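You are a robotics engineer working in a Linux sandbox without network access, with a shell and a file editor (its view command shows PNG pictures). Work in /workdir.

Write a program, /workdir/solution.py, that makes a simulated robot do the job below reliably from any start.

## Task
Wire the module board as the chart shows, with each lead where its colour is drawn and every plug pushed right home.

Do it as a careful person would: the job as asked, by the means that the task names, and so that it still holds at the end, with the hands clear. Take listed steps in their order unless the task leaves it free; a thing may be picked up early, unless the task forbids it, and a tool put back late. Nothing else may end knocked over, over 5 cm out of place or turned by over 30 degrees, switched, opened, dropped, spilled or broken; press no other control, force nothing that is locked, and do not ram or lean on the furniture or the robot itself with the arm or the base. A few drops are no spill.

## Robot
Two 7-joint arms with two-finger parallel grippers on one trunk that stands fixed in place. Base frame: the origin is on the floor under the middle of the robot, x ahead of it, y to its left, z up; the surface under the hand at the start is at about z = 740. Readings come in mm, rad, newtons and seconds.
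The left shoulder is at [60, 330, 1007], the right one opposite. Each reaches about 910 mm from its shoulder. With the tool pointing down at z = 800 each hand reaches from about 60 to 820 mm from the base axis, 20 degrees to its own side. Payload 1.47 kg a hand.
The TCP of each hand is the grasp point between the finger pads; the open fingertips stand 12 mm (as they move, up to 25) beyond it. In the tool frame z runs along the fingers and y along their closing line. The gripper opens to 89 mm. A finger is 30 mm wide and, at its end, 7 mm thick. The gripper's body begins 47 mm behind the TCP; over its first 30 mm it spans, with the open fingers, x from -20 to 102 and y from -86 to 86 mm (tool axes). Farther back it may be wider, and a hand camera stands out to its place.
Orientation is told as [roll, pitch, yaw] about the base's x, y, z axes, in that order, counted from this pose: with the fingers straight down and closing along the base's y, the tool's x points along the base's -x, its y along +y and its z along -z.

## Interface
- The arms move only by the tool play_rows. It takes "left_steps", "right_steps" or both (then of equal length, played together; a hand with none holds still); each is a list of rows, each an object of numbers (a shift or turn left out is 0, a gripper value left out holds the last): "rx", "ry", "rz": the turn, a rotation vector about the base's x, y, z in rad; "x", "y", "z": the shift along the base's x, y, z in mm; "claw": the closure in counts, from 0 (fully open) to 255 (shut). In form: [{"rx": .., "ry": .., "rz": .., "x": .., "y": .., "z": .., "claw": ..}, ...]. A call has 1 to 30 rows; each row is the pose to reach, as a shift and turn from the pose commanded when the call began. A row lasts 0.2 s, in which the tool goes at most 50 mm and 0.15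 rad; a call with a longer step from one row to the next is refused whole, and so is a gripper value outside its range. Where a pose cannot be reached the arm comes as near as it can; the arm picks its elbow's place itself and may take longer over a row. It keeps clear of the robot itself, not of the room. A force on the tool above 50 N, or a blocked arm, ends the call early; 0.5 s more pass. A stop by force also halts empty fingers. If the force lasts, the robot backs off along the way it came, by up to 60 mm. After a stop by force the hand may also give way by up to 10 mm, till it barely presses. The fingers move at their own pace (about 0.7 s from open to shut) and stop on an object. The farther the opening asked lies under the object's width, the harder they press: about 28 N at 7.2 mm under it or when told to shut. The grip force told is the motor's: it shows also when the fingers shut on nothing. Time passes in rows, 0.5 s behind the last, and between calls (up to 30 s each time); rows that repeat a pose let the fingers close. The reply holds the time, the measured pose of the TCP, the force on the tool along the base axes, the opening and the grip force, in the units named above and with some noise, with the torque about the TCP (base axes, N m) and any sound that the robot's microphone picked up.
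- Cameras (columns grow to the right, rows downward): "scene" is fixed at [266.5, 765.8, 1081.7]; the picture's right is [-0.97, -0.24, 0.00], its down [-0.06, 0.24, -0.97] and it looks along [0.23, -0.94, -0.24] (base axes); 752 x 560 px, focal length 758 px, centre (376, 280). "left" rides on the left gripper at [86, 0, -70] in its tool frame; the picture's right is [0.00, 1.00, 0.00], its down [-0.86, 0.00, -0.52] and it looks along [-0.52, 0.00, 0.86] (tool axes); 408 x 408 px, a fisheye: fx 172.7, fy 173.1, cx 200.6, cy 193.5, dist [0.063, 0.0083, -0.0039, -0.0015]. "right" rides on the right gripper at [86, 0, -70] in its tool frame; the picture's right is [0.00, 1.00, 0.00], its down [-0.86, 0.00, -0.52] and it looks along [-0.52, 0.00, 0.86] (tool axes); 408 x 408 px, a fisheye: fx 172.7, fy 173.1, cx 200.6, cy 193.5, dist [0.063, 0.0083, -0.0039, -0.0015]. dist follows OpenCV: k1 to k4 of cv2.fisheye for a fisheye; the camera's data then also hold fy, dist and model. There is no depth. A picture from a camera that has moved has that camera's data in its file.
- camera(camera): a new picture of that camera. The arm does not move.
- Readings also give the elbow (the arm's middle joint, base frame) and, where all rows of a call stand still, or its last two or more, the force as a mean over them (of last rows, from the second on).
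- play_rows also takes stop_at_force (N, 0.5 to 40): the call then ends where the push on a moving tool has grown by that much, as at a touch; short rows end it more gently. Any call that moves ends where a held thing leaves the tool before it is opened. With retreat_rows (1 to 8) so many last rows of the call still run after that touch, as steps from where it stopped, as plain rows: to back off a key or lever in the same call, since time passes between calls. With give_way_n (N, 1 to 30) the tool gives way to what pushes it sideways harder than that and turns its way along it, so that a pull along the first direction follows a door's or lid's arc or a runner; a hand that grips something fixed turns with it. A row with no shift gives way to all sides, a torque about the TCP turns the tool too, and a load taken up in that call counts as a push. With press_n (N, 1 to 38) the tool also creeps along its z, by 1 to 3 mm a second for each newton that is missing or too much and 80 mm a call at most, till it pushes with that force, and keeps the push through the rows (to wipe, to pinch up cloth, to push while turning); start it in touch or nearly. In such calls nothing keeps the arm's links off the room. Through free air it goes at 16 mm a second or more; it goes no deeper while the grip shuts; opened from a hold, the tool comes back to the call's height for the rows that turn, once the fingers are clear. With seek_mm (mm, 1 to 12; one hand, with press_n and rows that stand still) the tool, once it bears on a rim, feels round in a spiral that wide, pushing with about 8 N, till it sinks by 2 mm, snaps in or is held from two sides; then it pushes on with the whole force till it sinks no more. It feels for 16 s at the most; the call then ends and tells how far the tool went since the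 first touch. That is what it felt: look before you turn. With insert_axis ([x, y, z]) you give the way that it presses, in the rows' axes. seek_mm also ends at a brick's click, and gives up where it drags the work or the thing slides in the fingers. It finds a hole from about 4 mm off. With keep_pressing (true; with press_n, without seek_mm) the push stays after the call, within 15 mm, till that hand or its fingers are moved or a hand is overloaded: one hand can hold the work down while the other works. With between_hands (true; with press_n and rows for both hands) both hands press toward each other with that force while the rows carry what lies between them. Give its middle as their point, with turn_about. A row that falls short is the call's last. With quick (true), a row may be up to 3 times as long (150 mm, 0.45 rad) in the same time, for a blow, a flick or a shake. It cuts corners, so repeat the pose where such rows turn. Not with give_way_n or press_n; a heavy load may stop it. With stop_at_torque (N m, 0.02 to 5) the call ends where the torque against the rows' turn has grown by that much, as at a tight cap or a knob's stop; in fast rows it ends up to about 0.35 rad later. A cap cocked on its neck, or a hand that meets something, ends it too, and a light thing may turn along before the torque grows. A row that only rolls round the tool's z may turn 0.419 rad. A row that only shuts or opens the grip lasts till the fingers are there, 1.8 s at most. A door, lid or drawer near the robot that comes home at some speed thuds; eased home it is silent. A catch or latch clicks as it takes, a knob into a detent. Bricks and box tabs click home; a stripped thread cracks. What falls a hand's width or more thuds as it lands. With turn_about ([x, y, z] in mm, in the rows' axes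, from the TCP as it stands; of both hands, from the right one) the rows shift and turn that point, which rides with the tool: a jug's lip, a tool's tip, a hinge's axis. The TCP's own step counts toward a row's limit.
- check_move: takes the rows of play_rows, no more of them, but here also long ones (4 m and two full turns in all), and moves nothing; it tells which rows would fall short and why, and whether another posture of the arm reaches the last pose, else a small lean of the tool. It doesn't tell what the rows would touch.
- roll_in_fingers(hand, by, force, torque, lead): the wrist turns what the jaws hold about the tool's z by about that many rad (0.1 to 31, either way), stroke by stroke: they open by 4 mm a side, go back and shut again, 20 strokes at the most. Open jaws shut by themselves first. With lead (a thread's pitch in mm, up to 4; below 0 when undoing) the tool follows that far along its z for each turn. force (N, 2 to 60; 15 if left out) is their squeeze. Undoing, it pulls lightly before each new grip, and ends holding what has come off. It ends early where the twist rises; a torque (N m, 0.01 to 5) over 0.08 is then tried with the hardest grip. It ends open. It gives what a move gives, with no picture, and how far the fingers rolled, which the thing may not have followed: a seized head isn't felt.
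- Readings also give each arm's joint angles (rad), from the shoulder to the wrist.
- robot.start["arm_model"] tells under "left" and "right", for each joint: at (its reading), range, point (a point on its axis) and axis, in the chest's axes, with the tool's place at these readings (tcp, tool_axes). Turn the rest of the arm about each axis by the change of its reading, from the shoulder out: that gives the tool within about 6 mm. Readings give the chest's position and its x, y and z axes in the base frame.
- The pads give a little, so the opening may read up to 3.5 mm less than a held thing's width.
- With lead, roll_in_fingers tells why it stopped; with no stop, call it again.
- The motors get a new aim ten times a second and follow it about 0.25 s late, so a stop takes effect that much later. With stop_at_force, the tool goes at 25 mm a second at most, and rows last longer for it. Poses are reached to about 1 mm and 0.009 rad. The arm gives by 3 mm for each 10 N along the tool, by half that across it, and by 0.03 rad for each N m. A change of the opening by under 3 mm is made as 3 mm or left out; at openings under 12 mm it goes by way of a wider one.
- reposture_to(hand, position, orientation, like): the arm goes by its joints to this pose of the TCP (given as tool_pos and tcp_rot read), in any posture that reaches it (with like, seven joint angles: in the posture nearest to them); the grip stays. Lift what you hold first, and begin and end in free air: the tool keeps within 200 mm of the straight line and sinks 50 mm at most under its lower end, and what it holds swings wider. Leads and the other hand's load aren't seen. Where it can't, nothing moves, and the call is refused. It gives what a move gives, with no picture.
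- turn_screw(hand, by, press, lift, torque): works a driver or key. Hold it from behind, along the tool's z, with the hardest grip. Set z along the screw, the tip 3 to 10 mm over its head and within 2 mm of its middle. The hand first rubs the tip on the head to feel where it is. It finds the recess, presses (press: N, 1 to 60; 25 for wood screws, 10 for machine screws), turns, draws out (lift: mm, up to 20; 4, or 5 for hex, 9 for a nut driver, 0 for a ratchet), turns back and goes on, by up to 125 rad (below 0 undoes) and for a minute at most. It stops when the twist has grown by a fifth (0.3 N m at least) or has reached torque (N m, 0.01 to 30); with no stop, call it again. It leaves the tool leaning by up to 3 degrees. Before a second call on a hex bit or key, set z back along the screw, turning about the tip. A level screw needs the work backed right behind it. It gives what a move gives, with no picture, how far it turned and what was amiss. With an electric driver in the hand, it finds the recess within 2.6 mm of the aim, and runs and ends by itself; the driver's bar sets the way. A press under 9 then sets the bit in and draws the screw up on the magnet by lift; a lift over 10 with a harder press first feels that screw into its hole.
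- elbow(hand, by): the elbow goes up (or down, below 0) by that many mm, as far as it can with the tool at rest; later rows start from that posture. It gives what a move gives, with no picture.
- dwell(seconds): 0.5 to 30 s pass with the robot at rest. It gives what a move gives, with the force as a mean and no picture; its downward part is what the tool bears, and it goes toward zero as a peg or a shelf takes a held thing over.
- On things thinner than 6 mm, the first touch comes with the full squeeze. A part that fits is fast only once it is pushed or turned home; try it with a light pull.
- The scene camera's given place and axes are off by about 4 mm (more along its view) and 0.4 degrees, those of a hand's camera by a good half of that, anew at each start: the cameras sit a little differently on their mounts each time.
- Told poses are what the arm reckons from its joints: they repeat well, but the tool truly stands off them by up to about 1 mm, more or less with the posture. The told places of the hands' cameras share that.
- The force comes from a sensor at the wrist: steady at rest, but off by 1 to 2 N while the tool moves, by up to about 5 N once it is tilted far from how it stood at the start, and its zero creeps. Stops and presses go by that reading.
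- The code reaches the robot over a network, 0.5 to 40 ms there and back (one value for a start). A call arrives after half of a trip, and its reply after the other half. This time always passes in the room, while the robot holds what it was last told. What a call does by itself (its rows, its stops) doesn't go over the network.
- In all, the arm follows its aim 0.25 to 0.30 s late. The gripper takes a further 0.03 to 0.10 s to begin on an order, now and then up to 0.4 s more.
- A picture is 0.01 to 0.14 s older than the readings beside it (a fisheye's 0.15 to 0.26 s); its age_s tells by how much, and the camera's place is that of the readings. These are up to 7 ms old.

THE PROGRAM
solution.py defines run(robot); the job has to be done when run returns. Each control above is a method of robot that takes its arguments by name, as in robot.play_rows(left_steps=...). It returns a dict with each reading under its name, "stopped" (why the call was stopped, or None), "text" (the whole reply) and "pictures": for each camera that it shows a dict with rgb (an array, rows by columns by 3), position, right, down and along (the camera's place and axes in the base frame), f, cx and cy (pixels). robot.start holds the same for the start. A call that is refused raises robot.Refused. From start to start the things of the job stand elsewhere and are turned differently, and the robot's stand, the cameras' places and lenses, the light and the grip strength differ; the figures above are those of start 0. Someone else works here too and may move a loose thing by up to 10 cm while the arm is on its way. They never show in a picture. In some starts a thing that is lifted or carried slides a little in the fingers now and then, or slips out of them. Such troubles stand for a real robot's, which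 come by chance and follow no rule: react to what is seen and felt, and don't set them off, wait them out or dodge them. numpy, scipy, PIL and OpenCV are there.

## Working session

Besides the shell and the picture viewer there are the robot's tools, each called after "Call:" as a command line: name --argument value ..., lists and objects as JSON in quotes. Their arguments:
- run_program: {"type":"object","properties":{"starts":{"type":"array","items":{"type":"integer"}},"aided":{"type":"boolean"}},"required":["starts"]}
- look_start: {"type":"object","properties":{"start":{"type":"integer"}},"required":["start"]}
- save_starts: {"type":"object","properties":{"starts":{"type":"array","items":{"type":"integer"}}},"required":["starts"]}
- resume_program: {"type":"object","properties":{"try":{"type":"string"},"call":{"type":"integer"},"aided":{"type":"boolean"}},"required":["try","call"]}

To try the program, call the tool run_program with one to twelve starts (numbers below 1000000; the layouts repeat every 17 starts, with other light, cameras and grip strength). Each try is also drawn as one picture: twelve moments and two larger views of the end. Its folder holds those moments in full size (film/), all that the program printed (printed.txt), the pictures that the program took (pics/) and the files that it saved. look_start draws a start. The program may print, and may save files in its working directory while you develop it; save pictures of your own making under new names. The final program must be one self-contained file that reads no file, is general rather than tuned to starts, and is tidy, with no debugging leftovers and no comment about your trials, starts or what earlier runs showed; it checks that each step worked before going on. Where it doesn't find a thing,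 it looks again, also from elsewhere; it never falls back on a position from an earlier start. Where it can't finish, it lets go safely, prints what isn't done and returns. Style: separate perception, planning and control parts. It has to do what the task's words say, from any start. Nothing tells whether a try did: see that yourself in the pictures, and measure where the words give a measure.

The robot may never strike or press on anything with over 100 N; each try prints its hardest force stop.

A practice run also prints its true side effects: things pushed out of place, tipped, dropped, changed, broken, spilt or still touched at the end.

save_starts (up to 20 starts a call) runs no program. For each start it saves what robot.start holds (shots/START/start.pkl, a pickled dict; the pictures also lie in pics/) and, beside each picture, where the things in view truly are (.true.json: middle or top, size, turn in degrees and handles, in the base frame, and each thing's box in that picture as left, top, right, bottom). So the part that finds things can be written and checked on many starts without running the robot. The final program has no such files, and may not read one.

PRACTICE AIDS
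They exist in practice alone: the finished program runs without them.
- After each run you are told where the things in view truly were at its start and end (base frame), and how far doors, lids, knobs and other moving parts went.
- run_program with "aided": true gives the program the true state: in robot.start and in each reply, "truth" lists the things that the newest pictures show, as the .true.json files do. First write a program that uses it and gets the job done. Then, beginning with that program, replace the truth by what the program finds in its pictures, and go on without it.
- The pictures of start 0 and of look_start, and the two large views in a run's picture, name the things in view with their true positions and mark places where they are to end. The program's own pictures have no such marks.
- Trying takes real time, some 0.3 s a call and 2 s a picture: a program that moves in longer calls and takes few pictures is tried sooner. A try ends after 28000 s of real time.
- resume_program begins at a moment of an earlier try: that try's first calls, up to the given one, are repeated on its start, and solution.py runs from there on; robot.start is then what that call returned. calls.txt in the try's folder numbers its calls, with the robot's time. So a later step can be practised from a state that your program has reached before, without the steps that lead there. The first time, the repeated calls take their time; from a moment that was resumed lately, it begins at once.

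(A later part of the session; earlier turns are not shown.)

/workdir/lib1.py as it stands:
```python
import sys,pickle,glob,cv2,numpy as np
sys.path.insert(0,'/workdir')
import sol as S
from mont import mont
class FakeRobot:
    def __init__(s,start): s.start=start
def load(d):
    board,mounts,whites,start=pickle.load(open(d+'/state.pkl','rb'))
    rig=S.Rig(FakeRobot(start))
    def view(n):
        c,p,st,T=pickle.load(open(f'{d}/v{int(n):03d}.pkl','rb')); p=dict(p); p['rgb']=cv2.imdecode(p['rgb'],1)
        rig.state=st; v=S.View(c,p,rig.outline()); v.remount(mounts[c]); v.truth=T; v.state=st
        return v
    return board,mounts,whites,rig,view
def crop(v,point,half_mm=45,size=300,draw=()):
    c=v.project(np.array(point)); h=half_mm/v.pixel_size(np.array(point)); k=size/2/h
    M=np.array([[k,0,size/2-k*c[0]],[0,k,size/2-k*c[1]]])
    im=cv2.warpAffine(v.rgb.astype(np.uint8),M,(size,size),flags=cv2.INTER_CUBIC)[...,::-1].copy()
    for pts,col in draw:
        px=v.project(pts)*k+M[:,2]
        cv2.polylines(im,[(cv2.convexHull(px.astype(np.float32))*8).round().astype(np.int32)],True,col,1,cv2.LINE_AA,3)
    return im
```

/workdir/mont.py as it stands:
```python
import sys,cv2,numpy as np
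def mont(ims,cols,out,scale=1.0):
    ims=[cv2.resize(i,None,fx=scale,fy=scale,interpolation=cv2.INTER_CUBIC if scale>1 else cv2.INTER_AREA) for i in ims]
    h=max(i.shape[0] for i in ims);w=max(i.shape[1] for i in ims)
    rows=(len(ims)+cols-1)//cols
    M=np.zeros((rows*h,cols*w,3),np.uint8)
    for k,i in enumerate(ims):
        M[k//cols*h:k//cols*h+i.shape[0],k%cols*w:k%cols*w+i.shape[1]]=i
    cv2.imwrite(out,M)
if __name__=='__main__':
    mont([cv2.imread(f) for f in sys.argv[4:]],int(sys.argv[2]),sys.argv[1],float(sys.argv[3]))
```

Call:
run_program --starts '[75,76,77,78,79,80,81,82,83,84,85,86]' --aided false

```text
start 75: the program ran to its end; ended at 1170 s after 732 calls; force stops 0; side effects: none; picture: runs/043_start75/film.png
truly, at the start (base frame, mm): red lead middle [518.0, 297.0, 743.0]; red plug middle [620.0, 312.0, 747.0], turned -95.0 degrees; red plug middle [617.0, 266.0, 747.0], turned -95.0 degrees; yellow lead middle [460.0, -5.0, 743.0]; yellow plug middle [562.0, 10.0, 747.0], turned -95.0 degrees; yellow plug middle [559.0, -36.0, 747.0], turned -95.0 degrees; green lead middle [512.0, -167.0, 743.0]; green plug middle [598.0, -111.0, 747.0], turned -70.0 degrees; green plug middle [614.0, -154.0, 747.0], turned -70.0 degrees; black lead middle [471.0, 234.0, 743.0]; black plug middle [573.0, 226.0, 747.0], turned -108.0 degrees; black plug middle [559.0, 182.0, 747.0], turned -108.0 degrees; blue lead middle [482.0, 128.0, 743.0]; blue plug middle [584.0, 115.0, 747.0], turned -110.0 degrees; blue plug middle [568.0, 72.0, 747.0], turned -110.0 degrees; spacer pillar middle [497.0, 625.0, 762.0], turned -90.0 degrees
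truly, at the end (base frame, mm): red lead middle [696.0, 295.0, 810.0]; red plug middle [702.0, 320.0, 788.0], turned 91.0 degrees; red plug middle [702.0, 222.0, 788.0], turned 1.0 degrees; yellow lead middle [702.0, 180.0, 813.0]; yellow plug middle [702.0, 272.0, 788.0], turned 180.0 degrees; yellow plug middle [702.0, 124.0, 788.0], turned 75.0 degrees; green lead middle [700.0, -20.0, 807.0]; green plug middle [702.0, -72.0, 788.0], turned 56.0 degrees; green plug middle [702.0, 76.0, 789.0], turned -2.0 degrees; black lead middle [716.0, -64.0, 814.0]; black plug middle [702.0, -120.0, 788.0], turned -180.0 degrees; black plug middle [702.0, -22.0, 788.0], turned 90.0 degrees; blue lead middle [719.0, 99.0, 866.0]; blue plug middle [702.0, 174.0, 788.0], turned 90.0 degrees; blue plug middle [702.0, 26.0, 788.0], turned 91.0 degrees
The board is wired, with every plug home.

start 76: the program ran to its end; ended at 4680 s after 2950 calls; force stops 8, the hardest at 57 N; side effects: none; picture: runs/043_start76/film.png
truly, at the start (base frame, mm): red lead middle [447.0, 304.0, 743.0]; red plug middle [543.0, 341.0, 747.0], turned -82.0 degrees; red plug middle [549.0, 295.0, 747.0], turned -82.0 degrees; yellow lead middle [403.0, 31.0, 757.0]; yellow plug middle [504.0, 18.0, 747.0], turned -165.0 degrees; yellow plug middle [491.0, -13.0, 748.0], turned -28.0 degrees; green lead middle [435.0, -85.0, 743.0]; green plug middle [537.0, -92.0, 747.0], turned -105.0 degrees; green plug middle [525.0, -135.0, 747.0], turned -107.0 degrees; black lead middle [422.0, 234.0, 743.0]; black plug middle [523.0, 255.0, 747.0], turned -91.0 degrees; black plug middle [521.0, 209.0, 747.0], turned -91.0 degrees; blue lead middle [432.0, 98.0, 743.0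]; blue plug middle [529.0, 133.0, 747.0], turned -83.0 degrees; blue plug middle [535.0, 87.0, 747.0], turned -83.0 degrees
truly, at the end (base frame, mm): red lead middle [705.0, 274.0, 811.0]; red plug middle [652.0, 222.0, 788.0], turned 167.0 degrees; red plug middle [652.0, 320.0, 788.0], turned 91.0 degrees; yellow lead middle [676.0, 192.0, 820.0]; yellow plug middle [652.0, 272.0, 788.0], turned -91.0 degrees; yellow plug middle [652.0, 124.0, 788.0], turned 91.0 degrees; green lead middle [661.0, 3.0, 810.0]; green plug middle [652.0, -72.0, 788.0], turned 90.0 degrees; green plug middle [652.0, 76.0, 788.0], turned 84.0 degrees; black lead middle [657.0, -62.0, 821.0]; black plug middle [652.0, -120.0, 788.0], turned -164.0 degrees; black plug middle [652.0, -22.0, 788.0], turned 90.0 degrees; blue lead middle [600.0, 143.0, 813.0]; blue plug middle [672.0, 167.0, 788.0], turned -164.0 degrees; blue plug middle [613.0, 120.0, 750.0], turned 71.0 degrees
blue lead: the plug is held back.
Setback with the blue lead: the plug is held back.
Setback with the blue lead: the plug did not come out of its socket.
Setback with the blue lead: the plug is held back.
Setback with the blue lead: the plug is held back.
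Setback with the blue lead: the plug is not where it was.
Setback with the blue lead: the plug is not between the fingers.
Setback with the blue lead: the plug slipped out of the fingers.
Setback with the blue lead: the plug is not between the fingers.
Setback with the blue lead: the plug is held back.
Setback with the blue lead: the plug is not between the fingers.
Setback with the blue lead: the plug is not between the fingers.
Setback with the blue lead: the plug is held back.
Setback with the blue lead: the plug is held back.
Setback with the blue lead: the plug is not between the fingers.
Setback with the blue lead: the plug is not between the fingers.
Setback with the blue lead: the plug is not where it was.
Setback with the blue lead: the plug is not where it was.
Setback with the blue lead: the plug is not where it was.
Setback with the blue lead: the plug is out of reach.
Setback with the blue lead: the plug is not where it was.
Setback with the blue lead: the plug is held back.
Setback with the blue lead: the plug is not between the fingers.
Setback with the blue lead: the plug is not where it was.
Setback with the blue lead: the plug is not where it was.
Setback with the blue lead: the plug is not where it was.
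Setback with the blue lead: the plug is held back.
Setback with the blue lead: the plug is not between the fingers.
Setback with the blue lead: the plug is not where it was.
Setback with the blue lead: the plug is not where it was.
Setback with the blue lead: the plug is held back.
Setback with the blue lead: the plug is not between the fingers.
Setback with the blue lead: the plug is held back.
Setback with the blue lead: no way to the plug.
Setback with the blue lead: the plug is held back.
Setback with the blue lead: the plug is not where it was.
Setback with the blue lead: the cord or the arm is held back.
Setback with the blue lead: the plug is not between the fingers.
Setback with the blue lead: the plug is out of reach.
Setback with the blue lead: the plug is not where it was.
Setback with the blue lead: the plug is not where it was.
Setback with the blue lead: the plug is held back.
There is no blue plug in socket 4 from the left.
There is no blue plug in socket 7 from the left.

start 77: the program ran to its end; ended at 1152 s after 704 calls; force stops 0; side effects: none; picture: runs/043_start77/film.png
truly, at the start (base frame, mm): red lead middle [473.0, 228.0, 743.0]; red plug middle [573.0, 202.0, 747.0], turned -117.0 degrees; red plug middle [552.0, 162.0, 747.0], turned -117.0 degrees; yellow lead middle [474.0, -139.0, 743.0]; yellow plug middle [576.0, -122.0, 747.0], turned -93.0 degrees; yellow plug middle [573.0, -168.0, 747.0], turned -93.0 degrees; green lead middle [401.0, -268.0, 743.0]; green plug middle [493.0, -222.0, 747.0], turned -76.0 degrees; green plug middle [503.0, -267.0, 747.0], turned -76.0 degrees; black lead middle [425.0, 67.0, 743.0]; black plug middle [520.0, 108.0, 747.0], turned -80.0 degrees; black plug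 middle [528.0, 62.0, 747.0], turned -80.0 degrees; blue lead middle [427.0, -6.0, 743.0]; blue plug middle [529.0, -17.0, 747.0], turned -109.0 degrees; blue plug middle [514.0, -60.0, 747.0], turned -109.0 degrees
truly, at the end (base frame, mm): red lead middle [700.0, 121.0, 852.0]; red plug middle [652.0, 170.0, 788.0], turned 165.0 degrees; red plug middle [652.0, 72.0, 788.0], turned 106.0 degrees; yellow lead middle [675.0, 46.0, 861.0]; yellow plug middle [652.0, 122.0, 788.0], turned 91.0 degrees; yellow plug middle [652.0, -26.0, 788.0], turned 90.0 degrees; green lead middle [654.0, -168.0, 816.0]; green plug middle [652.0, -75.0, 788.0], turned 179.0 degrees; green plug middle [652.0, -222.0, 788.0], turned 105.0 degrees; black lead middle [688.0, -205.0, 819.0]; black plug middle [652.0, -270.0, 788.0], turned -89.0 degrees; black plug middle [652.0, -172.0, 788.0], turned 89.0 degrees; blue lead middle [687.0, -49.0, 839.0]; blue plug middle [652.0, 24.0, 788.0], turned 89.0 degrees; blue plug middle [652.0, -124.0, 788.0], turned 90.0 degrees; spacer pillar middle [447.0, 475.0, 762.0], turned -90.0 degrees
The board is wired, with every plug home.

start 78: the program ran to its end; ended at 1509 s after 892 calls; force stops 0; side effects: none; picture: runs/043_start78/film.png
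truly, at the start (base frame, mm): red lead middle [473.0, 167.0, 743.0]; red plug middle [573.0, 144.0, 747.0], turned -115.0 degrees; red plug middle [554.0, 103.0, 747.0], turned -115.0 degrees; yellow lead middle [476.0, -155.0, 743.0]; yellow plug middle [576.0, -180.0, 747.0], turned -116.0 degrees; yellow plug middle [556.0, -219.0, 747.0], turned -117.0 degrees; green lead middle [456.0, -314.0, 743.0]; green plug middle [557.0, -296.0, 747.0], turned -93.0 degrees; green plug middle [555.0, -342.0, 747.0], turned -93.0 degrees; black lead middle [478.0, -18.0, 743.0]; black plug middle [565.0, 36.0, 747.0], turned -70.0 degrees; black plug middle [581.0, -7.0, 747.0], turned -72.0 degrees; blue lead middle [505.0, -57.0, 745.0]; blue plug middle [613.0, -66.0, 747.0], turned -102.0 degrees; blue plug middle [588.0, -111.0, 747.0], turned -108.0 degrees
truly, at the end (base frame, mm): red lead middle [746.0, 75.0, 858.0]; red plug middle [702.0, 120.0, 788.0], turned -179.0 degrees; red plug middle [702.0, 22.0, 788.0], turned 106.0 degrees; yellow lead middle [722.0, -2.0, 865.0]; yellow plug middle [702.0, 72.0, 788.0], turned 103.0 degrees; yellow plug middle [702.0, -76.0, 788.0], turned 90.0 degrees; green lead middle [749.0, -200.0, 849.0]; green plug middle [702.0, -272.0, 788.0], turned 90.0 degrees; green plug middle [702.0, -124.0, 788.0], turned 0.0 degrees; black lead middle [715.0, -262.0, 817.0]; black plug middle [702.0, -320.0, 788.0], turned 179.0 degrees; black plug middle [702.0, -222.0, 788.0], turned 71.0 degrees; blue lead middle [702.0, -109.0, 812.0]; blue plug middle [702.0, -174.0, 788.0], turned 89.0 degrees; blue plug middle [702.0, -26.0, 788.0], turned -96.0 degrees; spacer pillar middle [497.0, 425.0, 762.0], turned -90.0 degrees
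Setback with the blue lead: the plug did not find its socket.
Setback with the black lead: the plug is held back.
The board is wired, with every plug home.

start 79: the program ran to its end; ended at 1346 s after 819 calls; force stops 0; side effects: none; picture: runs/043_start79/film.png
truly, at the start (base frame, mm): red lead middle [533.0, 303.0, 743.0]; red plug middle [636.0, 294.0, 747.0], turned -108.0 degrees; red plug middle [622.0, 251.0, 747.0], turned -108.0 degrees; yellow lead middle [521.0, -61.0, 743.0]; yellow plug middle [625.0, -66.0, 747.0], turned -108.0 degrees; yellow plug middle [611.0, -110.0, 747.0], turned -105.0 degrees; green lead middle [471.0, -214.0, 743.0]; green plug middle [558.0, -160.0, 747.0], turned -71.0 degrees; green plug middle [573.0, -203.0, 747.0], turned -71.0 degrees; black lead middle [516.0, 140.0, 743.0]; black plug middle [618.0, 124.0, 747.0], turned -112.0 degrees; black plug middle [601.0, 81.0, 747.0], turned -112.0 degrees; blue lead middle [521.0, 4.0, 743.0]; blue plug middle [619.0, 34.0, 747.0], turned -85.0 degrees; blue plug middle [624.0, -12.0, 747.0], turned -90.0 degrees; spacer pillar middle [497.0, 525.0, 762.0], turned -90.0 degrees
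truly, at the end (base frame, mm): red lead middle [746.0, 175.0, 861.0]; red plug middle [702.0, 220.0, 788.0], turned 180.0 degrees; red plug middle [702.0, 122.0, 788.0], turned 106.0 degrees; yellow lead middle [705.0, 88.0, 815.0]; yellow plug middle [702.0, 24.0, 788.0], turned 90.0 degrees; yellow plug middle [702.0, 172.0, 788.0], turned 0.0 degrees; green lead middle [699.0, -118.0, 807.0]; green plug middle [702.0, -172.0, 788.0], turned 60.0 degrees; green plug middle [702.0, -24.0, 788.0], turned -2.0 degrees; black lead middle [715.0, -166.0, 813.0]; black plug middle [702.0, -220.0, 788.0], turned 105.0 degrees; black plug middle [702.0, -122.0, 788.0], turned 105.0 degrees; blue lead middle [736.0, 15.0, 812.0]; blue plug middle [702.0, 74.0, 788.0], turned 91.0 degrees; blue plug middle [702.0, -74.0, 788.0], turned -3.0 degrees; spacer pillar middle [497.0, 525.0, 762.0], turned -90.0 degrees
Setback with the blue lead: the plug is held back.
The board is wired, with every plug home.

start 80: the program ran to its end; ended at 1403 s after 822 calls; force stops 0; side effects: none; picture: runs/043_start80/film.png
truly, at the start (base frame, mm): red lead middle [382.0, 250.0, 743.0]; red plug middle [485.0, 264.0, 747.0], turned -95.0 degrees; red plug middle [480.0, 218.0, 747.0], turned -95.0 degrees; yellow lead middle [377.0, -121.0, 743.0]; yellow plug middle [476.0, -89.0, 747.0], turned -85.0 degrees; yellow plug middle [480.0, -135.0, 747.0], turned -85.0 degrees; green lead middle [351.0, -239.0, 743.0]; green plug middle [440.0, -188.0, 747.0], turned -73.0 degrees; green plug middle [453.0, -232.0, 747.0], turned -73.0 degrees; black lead middle [359.0, 38.0, 744.0]; black plug middle [431.0, 111.0, 747.0], turned -59.0 degrees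; black plug middle [455.0, 72.0, 747.0], turned -58.0 degrees; blue lead middle [393.0, 8.0, 744.0]; blue plug middle [501.0, -3.0, 747.0], turned -107.0 degrees; blue plug middle [474.0, -47.0, 747.0], turned -107.0 degrees
truly, at the end (base frame, mm): red lead middle [645.0, 174.0, 864.0]; red plug middle [602.0, 220.0, 788.0], turned -121.0 degrees; red plug middle [602.0, 122.0, 788.0], turned 106.0 degrees; yellow lead middle [612.0, 83.0, 814.0]; yellow plug middle [602.0, 24.0, 788.0], turned 90.0 degrees; yellow plug middle [602.0, 172.0, 789.0], turned 12.0 degrees; green lead middle [639.0, -101.0, 858.0]; green plug middle [602.0, -24.0, 788.0], turned 74.0 degrees; green plug middle [602.0, -172.0, 788.0], turned 0.0 degrees; black lead middle [642.0, -160.0, 861.0]; black plug middle [602.0, -122.0, 788.0], turned 180.0 degrees; black plug middle [602.0, -220.0, 788.0], turned -180.0 degrees; blue lead middle [636.0, 2.0, 870.0]; blue plug middle [602.0, -74.0, 788.0], turned 90.0 degrees; blue plug middle [602.0, 74.0, 788.0], turned 106.0 degrees; spacer pillar middle [397.0, 525.0, 762.0], turned -90.0 degrees
Setback with the black lead: the plug did not find its socket.
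The board is wired, with every plug home.

start 81: the program ran to its end; ended at 1820 s after 1117 calls; force stops 1, the hardest at 50 N; side effects: none; picture: runs/043_start81/film.png
truly, at the start (base frame, mm): red lead middle [513.0, 314.0, 743.0]; red plug middle [611.0, 281.0, 747.0], turned -122.0 degrees; red plug middle [586.0, 241.0, 747.0], turned -122.0 degrees; yellow lead middle [490.0, -92.0, 745.0]; yellow plug middle [568.0, -31.0, 747.0], turned -64.0 degrees; yellow plug middle [587.0, -56.0, 747.0], turned -60.0 degrees; green lead middle [502.0, -133.0, 743.0]; green plug middle [608.0, -120.0, 747.0], turned -94.0 degrees; green plug middle [596.0, -165.0, 747.0], turned -93.0 degrees; black lead middle [494.0, 122.0, 743.0]; black plug middle [580.0, 178.0, 747.0], turned -70.0 degrees; black plug middle [596.0, 135.0, 747.0], turned -70.0 degrees; blue lead middle [468.0, 38.0, 743.0]; blue plug middle [562.0, 80.0, 747.0], turned -79.0 degrees; blue plug middle [571.0, 35.0, 747.0], turned -79.0 degrees; spacer pillar middle [497.0, 575.0, 762.0], turned -90.0 degrees
truly, at the end (base frame, mm): red lead middle [735.0, 226.0, 871.0]; red plug middle [702.0, 270.0, 788.0], turned -180.0 degrees; red plug middle [702.0, 172.0, 788.0], turned 121.0 degrees; yellow lead middle [689.0, 131.0, 818.0]; yellow plug middle [702.0, 74.0, 788.0], turned 87.0 degrees; yellow plug middle [702.0, 222.0, 788.0], turned -94.0 degrees; green lead middle [750.0, -50.0, 846.0]; green plug middle [702.0, -122.0, 788.0], turned 90.0 degrees; green plug middle [702.0, 26.0, 788.0], turned -2.0 degrees; black lead middle [741.0, -126.0, 871.0]; black plug middle [702.0, -170.0, 788.0], turned 90.0 degrees; black plug middle [702.0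, -72.0, 788.0], turned 76.0 degrees; blue lead middle [698.0, 63.0, 814.0]; blue plug middle [702.0, 124.0, 788.0], turned 90.0 degrees; blue plug middle [702.0, -24.0, 789.0], turned 92.0 degrees; spacer pillar middle [497.0, 575.0, 762.0], turned -90.0 degrees
The board is wired, with every plug home.

start 82: the program ran to its end; ended at 1160 s after 726 calls; force stops 0; side effects: none; picture: runs/043_start82/film.png
truly, at the start (base frame, mm): red lead middle [460.0, 122.0, 743.0]; red plug middle [562.0, 136.0, 747.0], turned -95.0 degrees; red plug middle [558.0, 91.0, 747.0], turned -95.0 degrees; yellow lead middle [415.0, -159.0, 743.0]; yellow plug middle [518.0, -151.0, 747.0], turned -99.0 degrees; yellow plug middle [511.0, -197.0, 747.0], turned -99.0 degrees; green lead middle [377.0, -299.0, 743.0]; green plug middle [477.0, -272.0, 747.0], turned -88.0 degrees; green plug middle [478.0, -318.0, 747.0], turned -88.0 degrees; black lead middle [467.0, 9.0, 743.0]; black plug middle [570.0, 13.0, 747.0], turned -101.0 degrees; black plug middle [561.0, -32.0, 747.0], turned -101.0 degrees; blue lead middle [460.0, -95.0, 743.0]; blue plug middle [560.0, -72.0, 747.0], turned -90.0 degrees; blue plug middle [560.0, -118.0, 747.0], turned -90.0 degrees; spacer pillar middle [447.0, 425.0, 762.0], turned -90.0 degrees
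truly, at the end (base frame, mm): red lead middle [688.0, 68.0, 863.0]; red plug middle [652.0, 120.0, 788.0], turned 78.0 degrees; red plug middle [652.0, 22.0, 788.0], turned 91.0 degrees; yellow lead middle [696.0, -1.0, 861.0]; yellow plug middle [652.0, -76.0, 788.0], turned 91.0 degrees; yellow plug middle [652.0, 72.0, 788.0], turned 92.0 degrees; green lead middle [700.0, -197.0, 813.0]; green plug middle [652.0, -272.0, 788.0], turned 91.0 degrees; green plug middle [652.0, -124.0, 788.0], turned 1.0 degrees; black lead middle [667.0, -266.0, 812.0]; black plug middle [652.0, -321.0, 788.0], turned 165.0 degrees; black plug middle [652.0, -222.0, 788.0], turned 91.0 degrees; blue lead middle [653.0, -80.0, 815.0]; blue plug middle [652.0, -26.0, 788.0], turned 90.0 degrees; blue plug middle [652.0, -174.0, 788.0], turned 14.0 degrees; spacer pillar middle [447.0, 425.0, 762.0], turned -90.0 degrees
The board is wired, with every plug home.

start 83: the program ran to its end; ended at 1579 s after 980 calls; force stops 0; side effects: none; picture: runs/043_start83/film.png
truly, at the start (base frame, mm): red lead middle [399.0, 180.0, 743.0]; red plug middle [502.0, 174.0, 747.0], turned -106.0 degrees; red plug middle [489.0, 130.0, 747.0], turned -106.0 degrees; yellow lead middle [413.0, -187.0, 743.0]; yellow plug middle [512.0, -156.0, 747.0], turned -85.0 degrees; yellow plug middle [515.0, -202.0, 747.0], turned -85.0 degrees; green lead middle [417.0, -284.0, 743.0]; green plug middle [518.0, -300.0, 747.0], turned -112.0 degrees; green plug middle [501.0, -342.0, 747.0], turned -112.0 degrees; black lead middle [388.0, -44.0, 744.0]; black plug middle [457.0, 25.0, 747.0], turned -58.0 degrees; black plug middle [485.0, -3.0, 747.0], turned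 -60.0 degrees; blue lead middle [401.0, -85.0, 744.0]; blue plug middle [508.0, -72.0, 747.0], turned -89.0 degrees; blue plug middle [493.0, -118.0, 747.0], turned -95.0 degrees
truly, at the end (base frame, mm): red lead middle [632.0, 74.0, 868.0]; red plug middle [602.0, 120.0, 788.0], turned 105.0 degrees; red plug middle [602.0, 22.0, 788.0], turned 31.0 degrees; yellow lead middle [614.0, -7.0, 807.0]; yellow plug middle [602.0, -76.0, 788.0], turned 75.0 degrees; yellow plug middle [602.0, 72.0, 788.0], turned 90.0 degrees; green lead middle [635.0, -204.0, 830.0]; green plug middle [602.0, -124.0, 788.0], turned 89.0 degrees; green plug middle [601.0, -272.0, 788.0], turned 105.0 degrees; black lead middle [624.0, -266.0, 871.0]; black plug middle [602.0, -320.0, 788.0], turned -109.0 degrees; black plug middle [602.0, -222.0, 788.0], turned -106.0 degrees; blue lead middle [646.0, -103.0, 835.0]; blue plug middle [602.0, -26.0, 788.0], turned 88.0 degrees; blue plug middle [602.0, -174.0, 788.0], turned -1.0 degrees; spacer pillar middle [397.0, 425.0, 762.0], turned -90.0 degrees
Setback with the black lead: the plug slipped out of the fingers.
Setback with the red lead: no way to the plug.
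The board is wired, with every plug home.

start 84: the program ran to its end; ended at 1209 s after 722 calls; force stops 0; side effects: none; picture: runs/043_start84/film.png
truly, at the start (base frame, mm): red lead middle [407.0, 269.0, 743.0]; red plug middle [507.0, 295.0, 747.0], turned -88.0 degrees; red plug middle [508.0, 249.0, 747.0], turned -88.0 degrees; yellow lead middle [417.0, -66.0, 757.0]; yellow plug middle [514.0, -37.0, 748.0], turned -161.0 degrees; yellow plug middle [516.0, -68.0, 747.0], turned -22.0 degrees; green lead middle [468.0, -166.0, 743.0]; green plug middle [568.0, -146.0, 747.0], turned -92.0 degrees; green plug middle [567.0, -192.0, 747.0], turned -92.0 degrees; black lead middle [463.0, 116.0, 743.0]; black plug middle [544.0, 179.0, 747.0], turned -65.0 degrees; black plug middle [563.0, 138.0, 747.0], turned -65.0 degrees; blue lead middle [415.0, 19.0, 743.0]; blue plug middle [505.0, 76.0, 747.0], turned -66.0 degrees; blue plug middle [512.0, 32.0, 747.0], turned -67.0 degrees
truly, at the end (base frame, mm): red lead middle [687.0, 215.0, 875.0]; red plug middle [652.0, 172.0, 788.0], turned 76.0 degrees; red plug middle [652.0, 270.0, 788.0], turned 74.0 degrees; yellow lead middle [665.0, 158.0, 810.0]; yellow plug middle [652.0, 74.0, 788.0], turned 106.0 degrees; yellow plug middle [652.0, 222.0, 788.0], turned 105.0 degrees; green lead middle [695.0, -46.0, 862.0]; green plug middle [652.0, -122.0, 788.0], turned 90.0 degrees; green plug middle [652.0, 26.0, 788.0], turned 90.0 degrees; black lead middle [688.0, -127.0, 873.0]; black plug middle [652.0, -170.0, 788.0], turned 75.0 degrees; black plug middle [652.0, -72.0, 788.0], turned 76.0 degrees; blue lead middle [652.0, 69.0, 811.0]; blue plug middle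 [652.0, 124.0, 788.0], turned 91.0 degrees; blue plug middle [652.0, -24.0, 788.0], turned 3.0 degrees; spacer pillar middle [447.0, 575.0, 762.0], turned -90.0 degrees
Setback with the black lead: the plug is held back.
The board is wired, with every plug home.

start 85: the program ran to its end; ended at 1176 s after 715 calls; force stops 0; side effects: none; picture: runs/043_start85/film.png
truly, at the start (base frame, mm): red lead middle [431.0, 213.0, 743.0]; red plug middle [535.0, 213.0, 747.0], turned -103.0 degrees; red plug middle [524.0, 168.0, 747.0], turned -103.0 degrees; yellow lead middle [456.0, -147.0, 743.0]; yellow plug middle [559.0, -138.0, 747.0], turned -98.0 degrees; yellow plug middle [553.0, -184.0, 747.0], turned -98.0 degrees; green lead middle [430.0, -316.0, 743.0]; green plug middle [500.0, -241.0, 747.0], turned -56.0 degrees; green plug middle [526.0, -279.0, 747.0], turned -56.0 degrees; black lead middle [425.0, 76.0, 743.0]; black plug middle [521.0, 112.0, 747.0], turned -83.0 degrees; black plug middle [527.0, 66.0, 747.0], turned -83.0 degrees; blue lead middle [463.0, -2.0, 743.0]; blue plug middle [565.0, 8.0, 747.0], turned -97.0 degrees; blue plug middle [559.0, -37.0, 747.0], turned -97.0 degrees; spacer pillar middle [447.0, 475.0, 762.0], turned -90.0 degrees
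truly, at the end (base frame, mm): red lead middle [706.0, 120.0, 838.0]; red plug middle [652.0, 72.0, 788.0], turned 180.0 degrees; red plug middle [652.0, 170.0, 788.0], turned 75.0 degrees; yellow lead middle [661.0, 31.0, 812.0]; yellow plug middle [652.0, -26.0, 788.0], turned 75.0 degrees; yellow plug middle [652.0, 122.0, 788.0], turned 89.0 degrees; green lead middle [663.0, -151.0, 864.0]; green plug middle [652.0, -74.0, 788.0], turned 151.0 degrees; green plug middle [652.0, -222.0, 788.0], turned 90.0 degrees; black lead middle [666.0, -217.0, 814.0]; black plug middle [652.0, -270.0, 788.0], turned 179.0 degrees; black plug middle [652.0, -172.0, 788.0], turned 88.0 degrees; blue lead middle [651.0, -26.0, 812.0]; blue plug middle [652.0, 24.0, 788.0], turned 89.0 degrees; blue plug middle [652.0, -124.0, 788.0], turned 1.0 degrees
The board is wired, with every plug home.

start 86: the program ran to its end; ended at 1505 s after 944 calls; force stops 0; side effects: none; picture: runs/043_start86/film.png
truly, at the start (base frame, mm): red lead middle [400.0, 339.0, 743.0]; red plug middle [503.0, 342.0, 747.0], turned -101.0 degrees; red plug middle [494.0, 297.0, 747.0], turned -101.0 degrees; yellow lead middle [456.0, 50.0, 743.0]; yellow plug middle [557.0, 31.0, 747.0], turned -110.0 degrees; yellow plug middle [540.0, -11.0, 747.0], turned -114.0 degrees; green lead middle [407.0, -72.0, 743.0]; green plug middle [509.0, -66.0, 747.0], turned -100.0 degrees; green plug middle [501.0, -112.0, 747.0], turned -100.0 degrees; black lead middle [443.0, 190.0, 743.0]; black plug middle [540.0, 225.0, 747.0], turned -83.0 degrees; black plug middle [545.0, 179.0, 747.0], turned -84.0 degrees; blue lead middle [426.0, 148.0, 745.0]; blue plug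 middle [531.0, 131.0, 747.0], turned -106.0 degrees; blue plug middle [509.0, 98.0, 747.0], turned -108.0 degrees
truly, at the end (base frame, mm): red lead middle [651.0, 261.0, 813.0]; red plug middle [652.0, 222.0, 788.0], turned 91.0 degrees; red plug middle [652.0, 320.0, 788.0], turned 1.0 degrees; yellow lead middle [672.0, 176.0, 825.0]; yellow plug middle [652.0, 124.0, 788.0], turned 91.0 degrees; yellow plug middle [652.0, 271.0, 788.0], turned -15.0 degrees; green lead middle [691.0, 10.0, 819.0]; green plug middle [652.0, -72.0, 788.0], turned 91.0 degrees; green plug middle [652.0, 76.0, 788.0], turned 90.0 degrees; black lead middle [689.0, -76.0, 873.0]; black plug middle [652.0, -120.0, 788.0], turned 89.0 degrees; black plug middle [652.0, -22.0, 788.0], turned 76.0 degrees; blue lead middle [639.0, 93.0, 800.0]; blue plug middle [652.0, 174.0, 788.0], turned -179.0 degrees; blue plug middle [652.0, 26.0, 788.0], turned 105.0 degrees; spacer pillar middle [447.0, 625.0, 762.0], turned -90.0 degrees
The board is wired, with every plug home.
```

View /workdir/runs/043_start86/film.png

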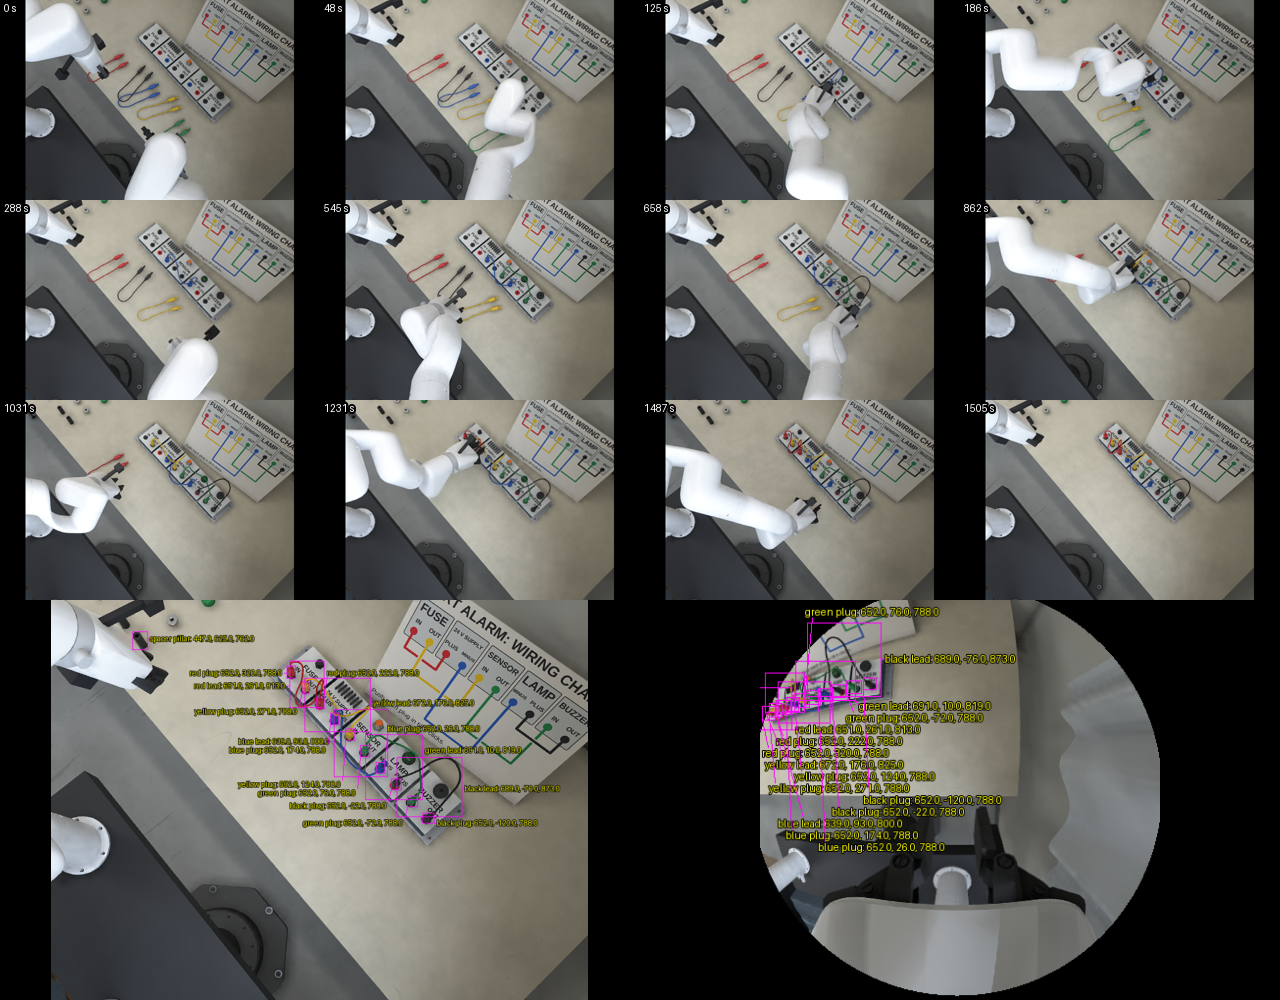

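View /workdir/runs/043_start76/film.png

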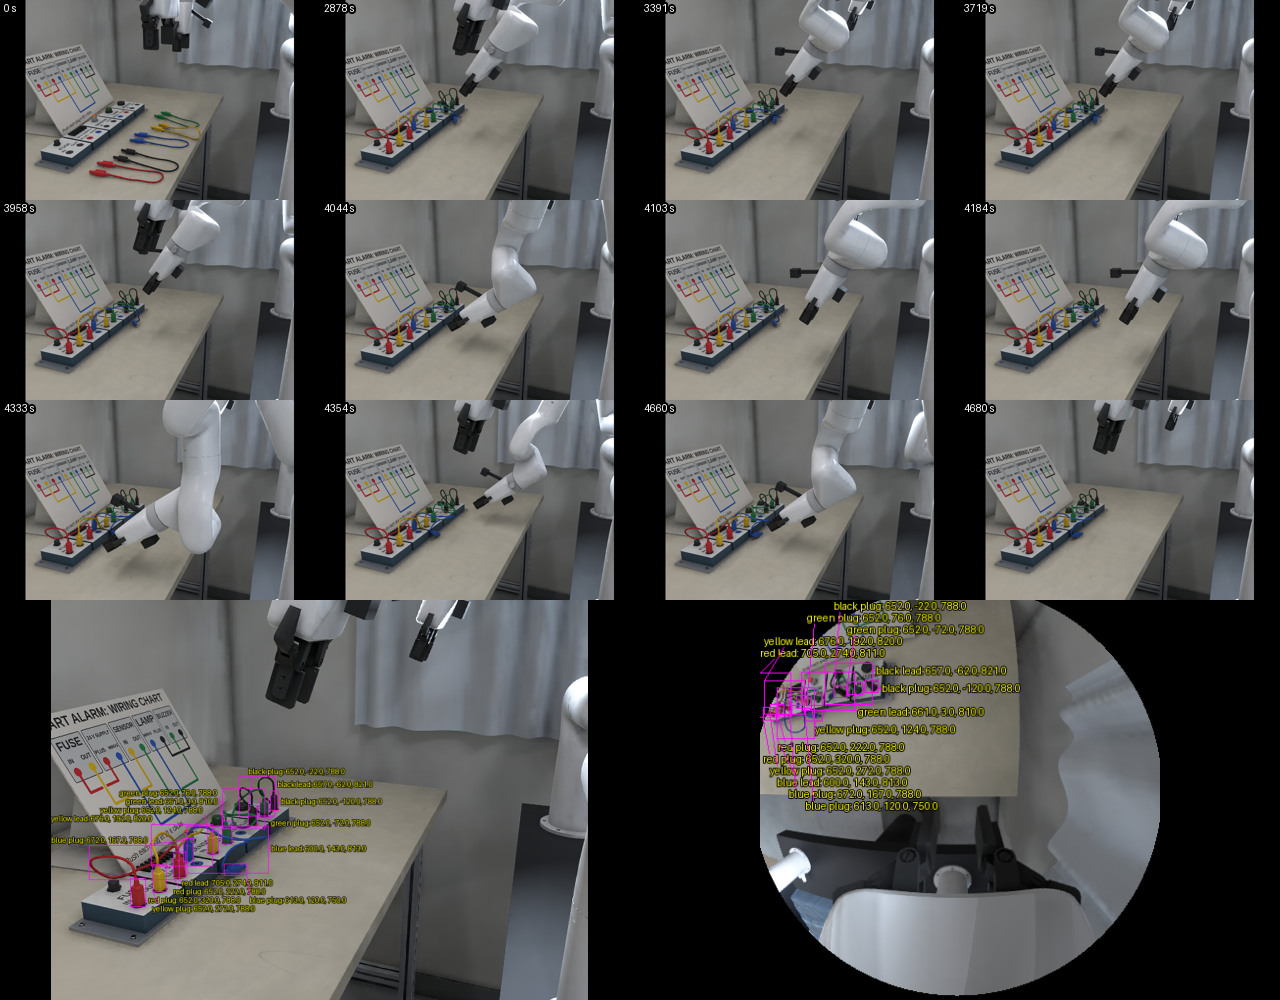

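```bash
cd /workdir; cat runs/043_start76/printed.txt | cut -c1-90 | uniq -c | head -20; ls runs/043_start76/pics | wc -l; cat seq.py crop2.py lib2.py
```

```text
      5 Setback with the blue lead: the plug is held back.
      1 Setback with the blue lead: the plug did not come out of its socket.
      1 Setback with the blue lead: the plug is not between the fingers.
      3 Setback with the blue lead: the plug is held back.
      1 Setback with the blue lead: the plug did not come out of its socket.
      2 Setback with the blue lead: the plug is held back.
      1 Setback with the blue lead: the plug is not where it was.
      1 Setback with the blue lead: the plug is not between the fingers.
      1 Setback with the blue lead: the plug slipped out of the fingers.
      1 Setback with the blue lead: the plug is not between the fingers.
      1 Setback with the blue lead: the plug is held back.
      2 Setback with the blue lead: the plug is not between the fingers.
      2 Setback with the blue lead: the plug is held back.
      2 Setback with the blue lead: the plug is not between the fingers.
      3 Setback with the blue lead: the plug is not where it was.
      1 Setback with the blue lead: the plug is out of reach.
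      1 Setback with the blue lead: the plug is not where it was.
      1 Setback with the blue lead: the plug is held back.
      1 Setback with the blue lead: the plug is not between the fingers.
      3 Setback with the blue lead: the plug is not where it was.
1144
import sys,glob,re
d=sys.argv[1]; t0=float(sys.argv[2]); t1=float(sys.argv[3])
pics=sorted([f.split('/')[-1][:-4] for f in glob.glob(d+'/pics/*.png') if not f.split('/')[-1].startswith('000')],key=lambda s:int(s.split('_')[0]))
out=[];k=0
for l in open(d+'/calls.txt'):
    n,t,_,kind=l.split()[:4]
    s={'play_rows':'p','reposture_to':'r','dwell':'d','camera':'C'}[kind]
    if s=='C':
        s='[%s@%.0f]'%(pics[k].replace('_','')[:len(pics[k].split('_')[0])+1],float(t)); k+=1
    if t0<=float(t)<=t1: out.append(s)
s=''.join(out)
print(re.sub(r'(p{4,}|r{4,})',lambda m:'%s%d '%(m.group(1)[0],len(m.group(1))),s))
import sys,json,glob,cv2,numpy as np
import sol as S
from lib1 import crop
from mont import mont
def pview(d,n):
    f=glob.glob(f'{d}/pics/{int(n):03d}_*.png')[0]; j=json.load(open(f[:-4]+'.json')); j['rgb']=cv2.imread(f)[...,::-1]
    return S.View(f[:-4].split('_')[-1],j,())
if __name__=='__main__':
    d=sys.argv[1]; P=[float(x) for x in sys.argv[2].split(',')]; half=float(sys.argv[3]); ims=[]
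    for n in sys.argv[4:]:
        v=pview(d,n); im=crop(v,P,half,400); cv2.putText(im,n+v.camera,(2,14),0,.5,(0,255,255)); ims.append(im)
    mont(ims,4,'v/m.png',1)
# offline access to runs of the final build (pictures only)
import sys,json,glob,cv2,pickle,numpy as np
import sol as S
from lib1 import crop,FakeRobot
from mont import mont
np.set_printoptions(precision=2,suppress=True,linewidth=200)
CAM=S.make_pose([86,0,-70],np.array([[0,1,0],[-0.857,0,-0.515],[-0.515,0,0.857]]).T)
def load(d):
    names={int(f.split('/')[-1].split('_')[0]):f for f in glob.glob(d+'/pics/*.png')}
    mounts={}
    def view(n):
        f=names[int(n)]; j=json.load(open(f[:-4]+'.json')); j['rgb']=cv2.imread(f)[...,::-1]; c=f[:-4].split('_')[-1]
        v=S.View(c,j,())
        if c!='scene':
            tool=v.told@np.linalg.inv(CAM); v.robot_parts=[S.carried(tool,p) for p in S.hand_parts(30)]; v.tool=tool
        v.remount(mounts.get(c,np.zeros(6))); return v
    ns=sorted(n for n in names if n)[:12]
    views=[view(n) for n in ns]; board=S.find_board(views[:3]) 
    if board is None: board=S.find_board(views)
    board=S.calibrate(views,board,3)[0]; board[2,3]=776
    board,m,useful=S.calibrate(views,board,0); mounts.update(m)
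    whites={c:S.white_of([v for v in views if v.camera==c],board) for c in useful}
    return board,mounts,whites,view
```

```bash
cd /workdir && python3 seq.py runs/043_start76 60 1500 | fold -w 220
```

```text
rd[054r@61]rppp[060s@68]rd[063r@73][064s@73]rrrd[071l@85]rd[075l@93]rp5 r10 dp20 rd[123l@153][124s@153]rrd[129l@162]rd[133l@170]rp5 rp5 rp5 r5 dp24 rd[191l@256][192s@256]rrd[196r@268]rd[200r@276]rp5 r10 dp20 rd[243r@336]
[244s@336]rd[247r@344]rd[250r@351]rp5 rp5 r5 dp21 rd[296r@416][297s@416]rrrd[302l@430]rd[305l@436]rp5 r10 dp20 rd[348l@498][349s@498]rrrd[354r@509]rd[357r@517]rp5 r6 dp35 rrd[414r@625][415s@625]rrd[419l@636]rd[422l@642]r
p5 r10 dp19 rrd[464l@705][465s@705]rrrd[470l@712]rd[473l@718]rp5 r5 dp19 rrd[509l@778][510s@778]rd[513l@782][514s@782]rrrd[519r@794]rd[522r@797]rp6 r4 ppprrd[541r@827][542s@827]rd[545r@832][546s@832]r4 d[552l@845]rd[555l
@848]rp6 r4 ppprrd[574l@878][575s@878]rrd[579l@884]rd[582l@887]rp5 r10 dp19 rd[622l@947][623s@947]rd[626l@950][627s@950]rd[630l@956]rd[633l@959]rp6 r4 p4 rrd[652l@988][653s@988]rrd[657l@993]rd[660l@995]rp5 r6 dp24 rp10 r
p10 rrp26 rp10 rp18 rp14 dp18 r6 p10 rp10 dp18 rp10 r5 d[882l@1373][883s@1373]rrd[887l@1377][888s@1377]rd[891l@1380][892s@1380]r6 d[900r@1391][901s@1391]rd[904r@1396][905s@1396]r5 d[912l@1406]rrd[916l@1411]rp8 rrd[929l@1
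433][930s@1433]rrd[934l@1440]rd[937l@1442]rrp8 r4 d[953l@1472][954s@1472]rrd[958l@1479]rd[961l@1481]r4 p6 
```

```bash
cd /workdir && python3 crop2.py runs/043_start76 630,90,780 160 509 513 519 522 541 552 555 574 622 633 652 657
```

```text
(no output)
```

View /workdir/v/m.png

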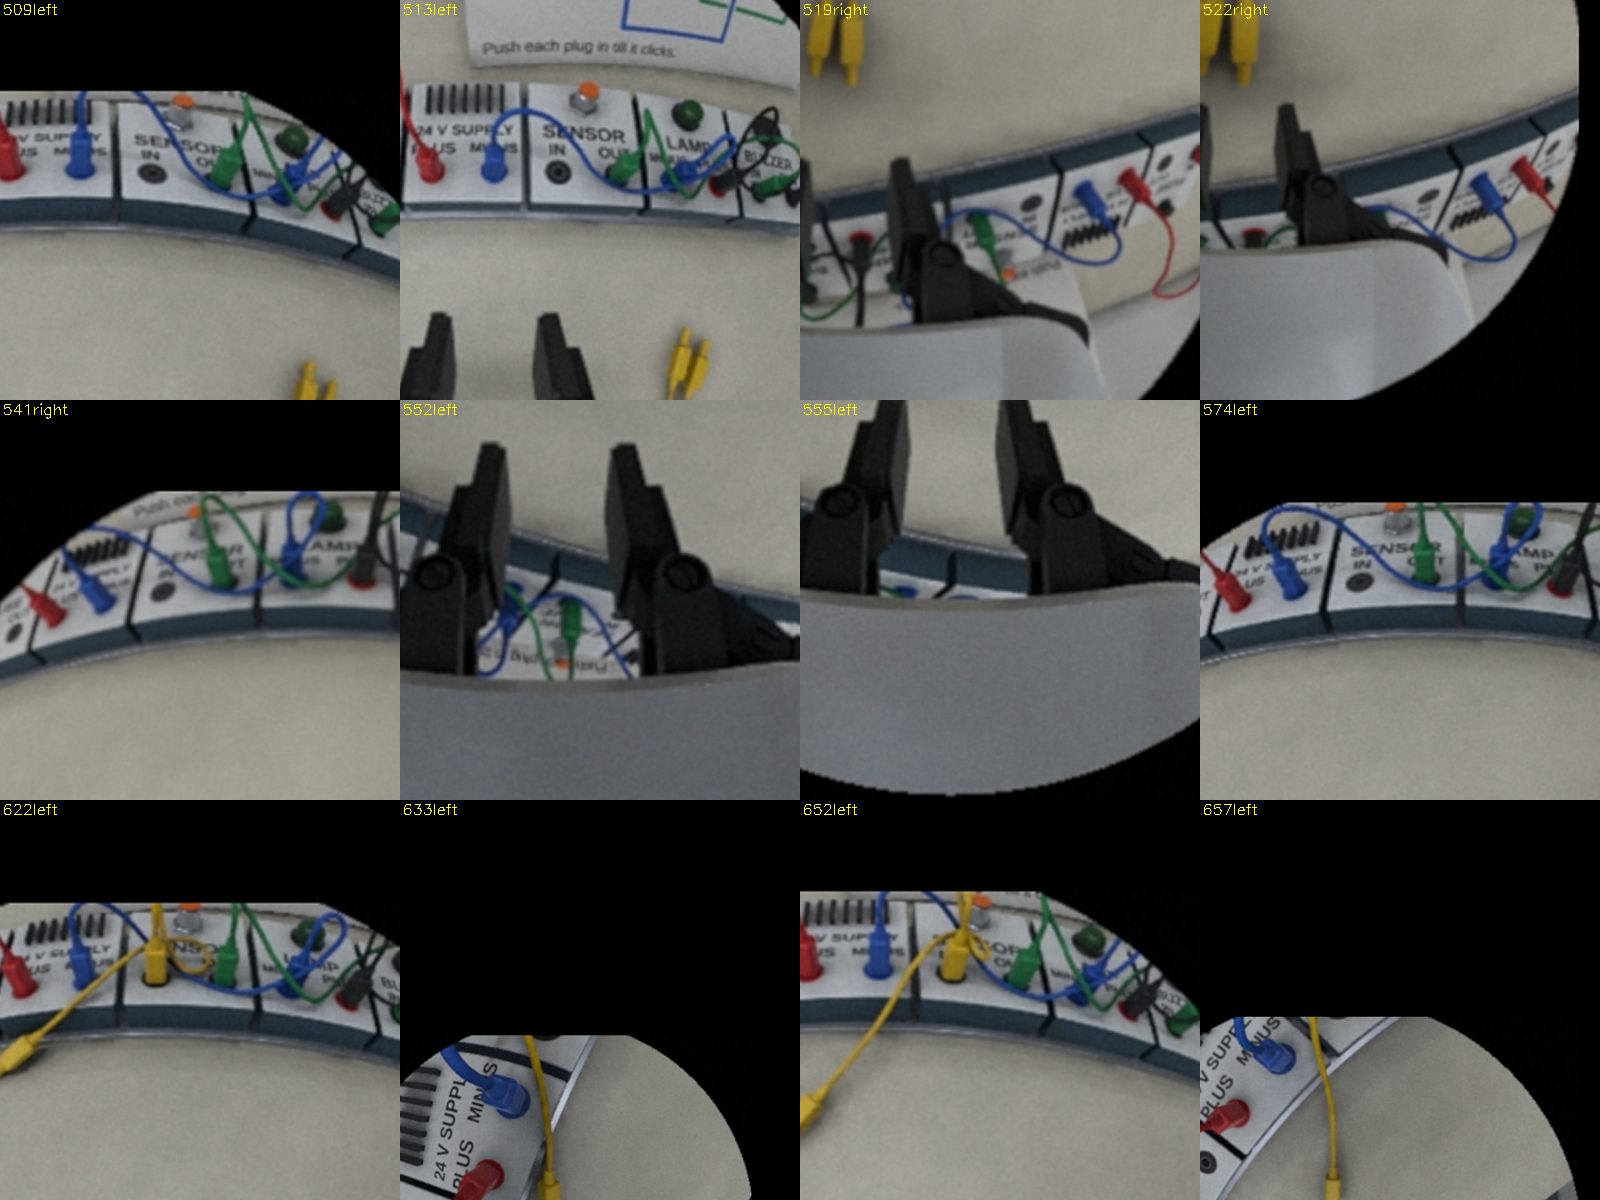

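```bash
cd /workdir && python3 crop2.py runs/043_start76 640,100,790 150 652 653 882 883 887 891 900 904 912 916 929 934; awk '$1>=670 && $1<=882{printf "%s%s:%.1f ", ($4=="reposture_to"?"\nR":""), $1, $2-p} {p=$2}' runs/043_start76/calls.txt | grep -v "^R[0-9]*:[0-9.]* $" | cut -c1-420
```

```text
670:1.0 671:2.9 672:1.4 673:1.4 674:1.2 675:0.8 676:1.1 677:2.4 678:1.2 679:0.7 680:1.2 681:2.2 682:1.2 683:0.8 684:1.2 685:3.4 686:1.6 687:1.1 688:1.1 689:3.6 690:1.2 691:1.1 692:1.1 693:3.6 694:1.2 695:6.3 
R696:1.1 697:0.9 698:3.0 699:1.1 700:2.8 701:1.2 702:0.9 703:1.2 704:2.8 705:1.1 706:6.4 
R707:1.0 708:1.0 709:2.9 710:1.2 711:3.1 712:1.1 713:0.9 714:1.2 715:2.4 716:1.5 717:0.9 718:1.1 719:2.9 720:1.2 721:0.9 722:1.2 723:2.8 724:1.4 725:6.3 
R726:1.0 727:1.0 728:3.0 729:1.3 730:1.4 731:1.2 732:0.7 733:1.2 734:2.4 735:1.2 736:0.8 737:1.1 738:1.8 739:1.2 740:1.7 741:1.1 742:1.1 743:1.2 744:1.2 745:1.1 746:1.2 747:1.2 748:1.1 749:1.2 750:1.1 751:1.2 752:1.2 753:1.1 754:1.2 755:1.2 756:1.1 757:1.6 758:1.6 759:6.3 
R765:1.7 766:1.0 767:2.9 768:1.2 769:3.0 770:1.1 771:1.0 772:1.1 773:2.9 774:1.1 775:6.4 
R776:1.1 777:1.1 778:3.1 779:1.2 780:2.3 781:1.2 782:0.8 783:1.2 784:2.3 785:1.2 786:1.6 787:1.0 788:1.4 789:1.1 790:1.2 791:1.2 792:1.1 793:1.2 794:1.1 795:1.2 796:1.2 797:1.1 798:1.2 799:1.1 800:1.2 801:1.2 802:1.1 803:1.6 804:1.2 805:6.3 
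R806:1.8 807:0.9 808:3.0 809:1.2 810:2.8 811:1.1 812:0.9 813:1.2 814:2.8 815:1.2 816:6.4 
R821:1.6 822:1.0 823:0.0 824:0.1 
R826:1.4 827:1.1 828:0.0 829:0.0 
R830:1.7 831:1.0 832:0.0 833:0.1 
R839:0.9 840:1.1 841:0.0 842:0.0 
R843:3.5 844:1.0 845:0.0 846:0.1 
R851:0.9 852:1.0 853:0.1 
R855:1.9 856:1.0 857:0.0 
R858:1.4 859:0.9 860:1.5 861:1.2 862:1.2 863:0.8 864:1.2 865:6.4 866:1.7 
R868:2.4 869:1.0 870:0.0 871:0.1 
R873:2.3 874:1.1 875:0.0 
R876:1.7 877:1.0 878:0.1 
R880:2.8 881:0.7 882:1.8 
```

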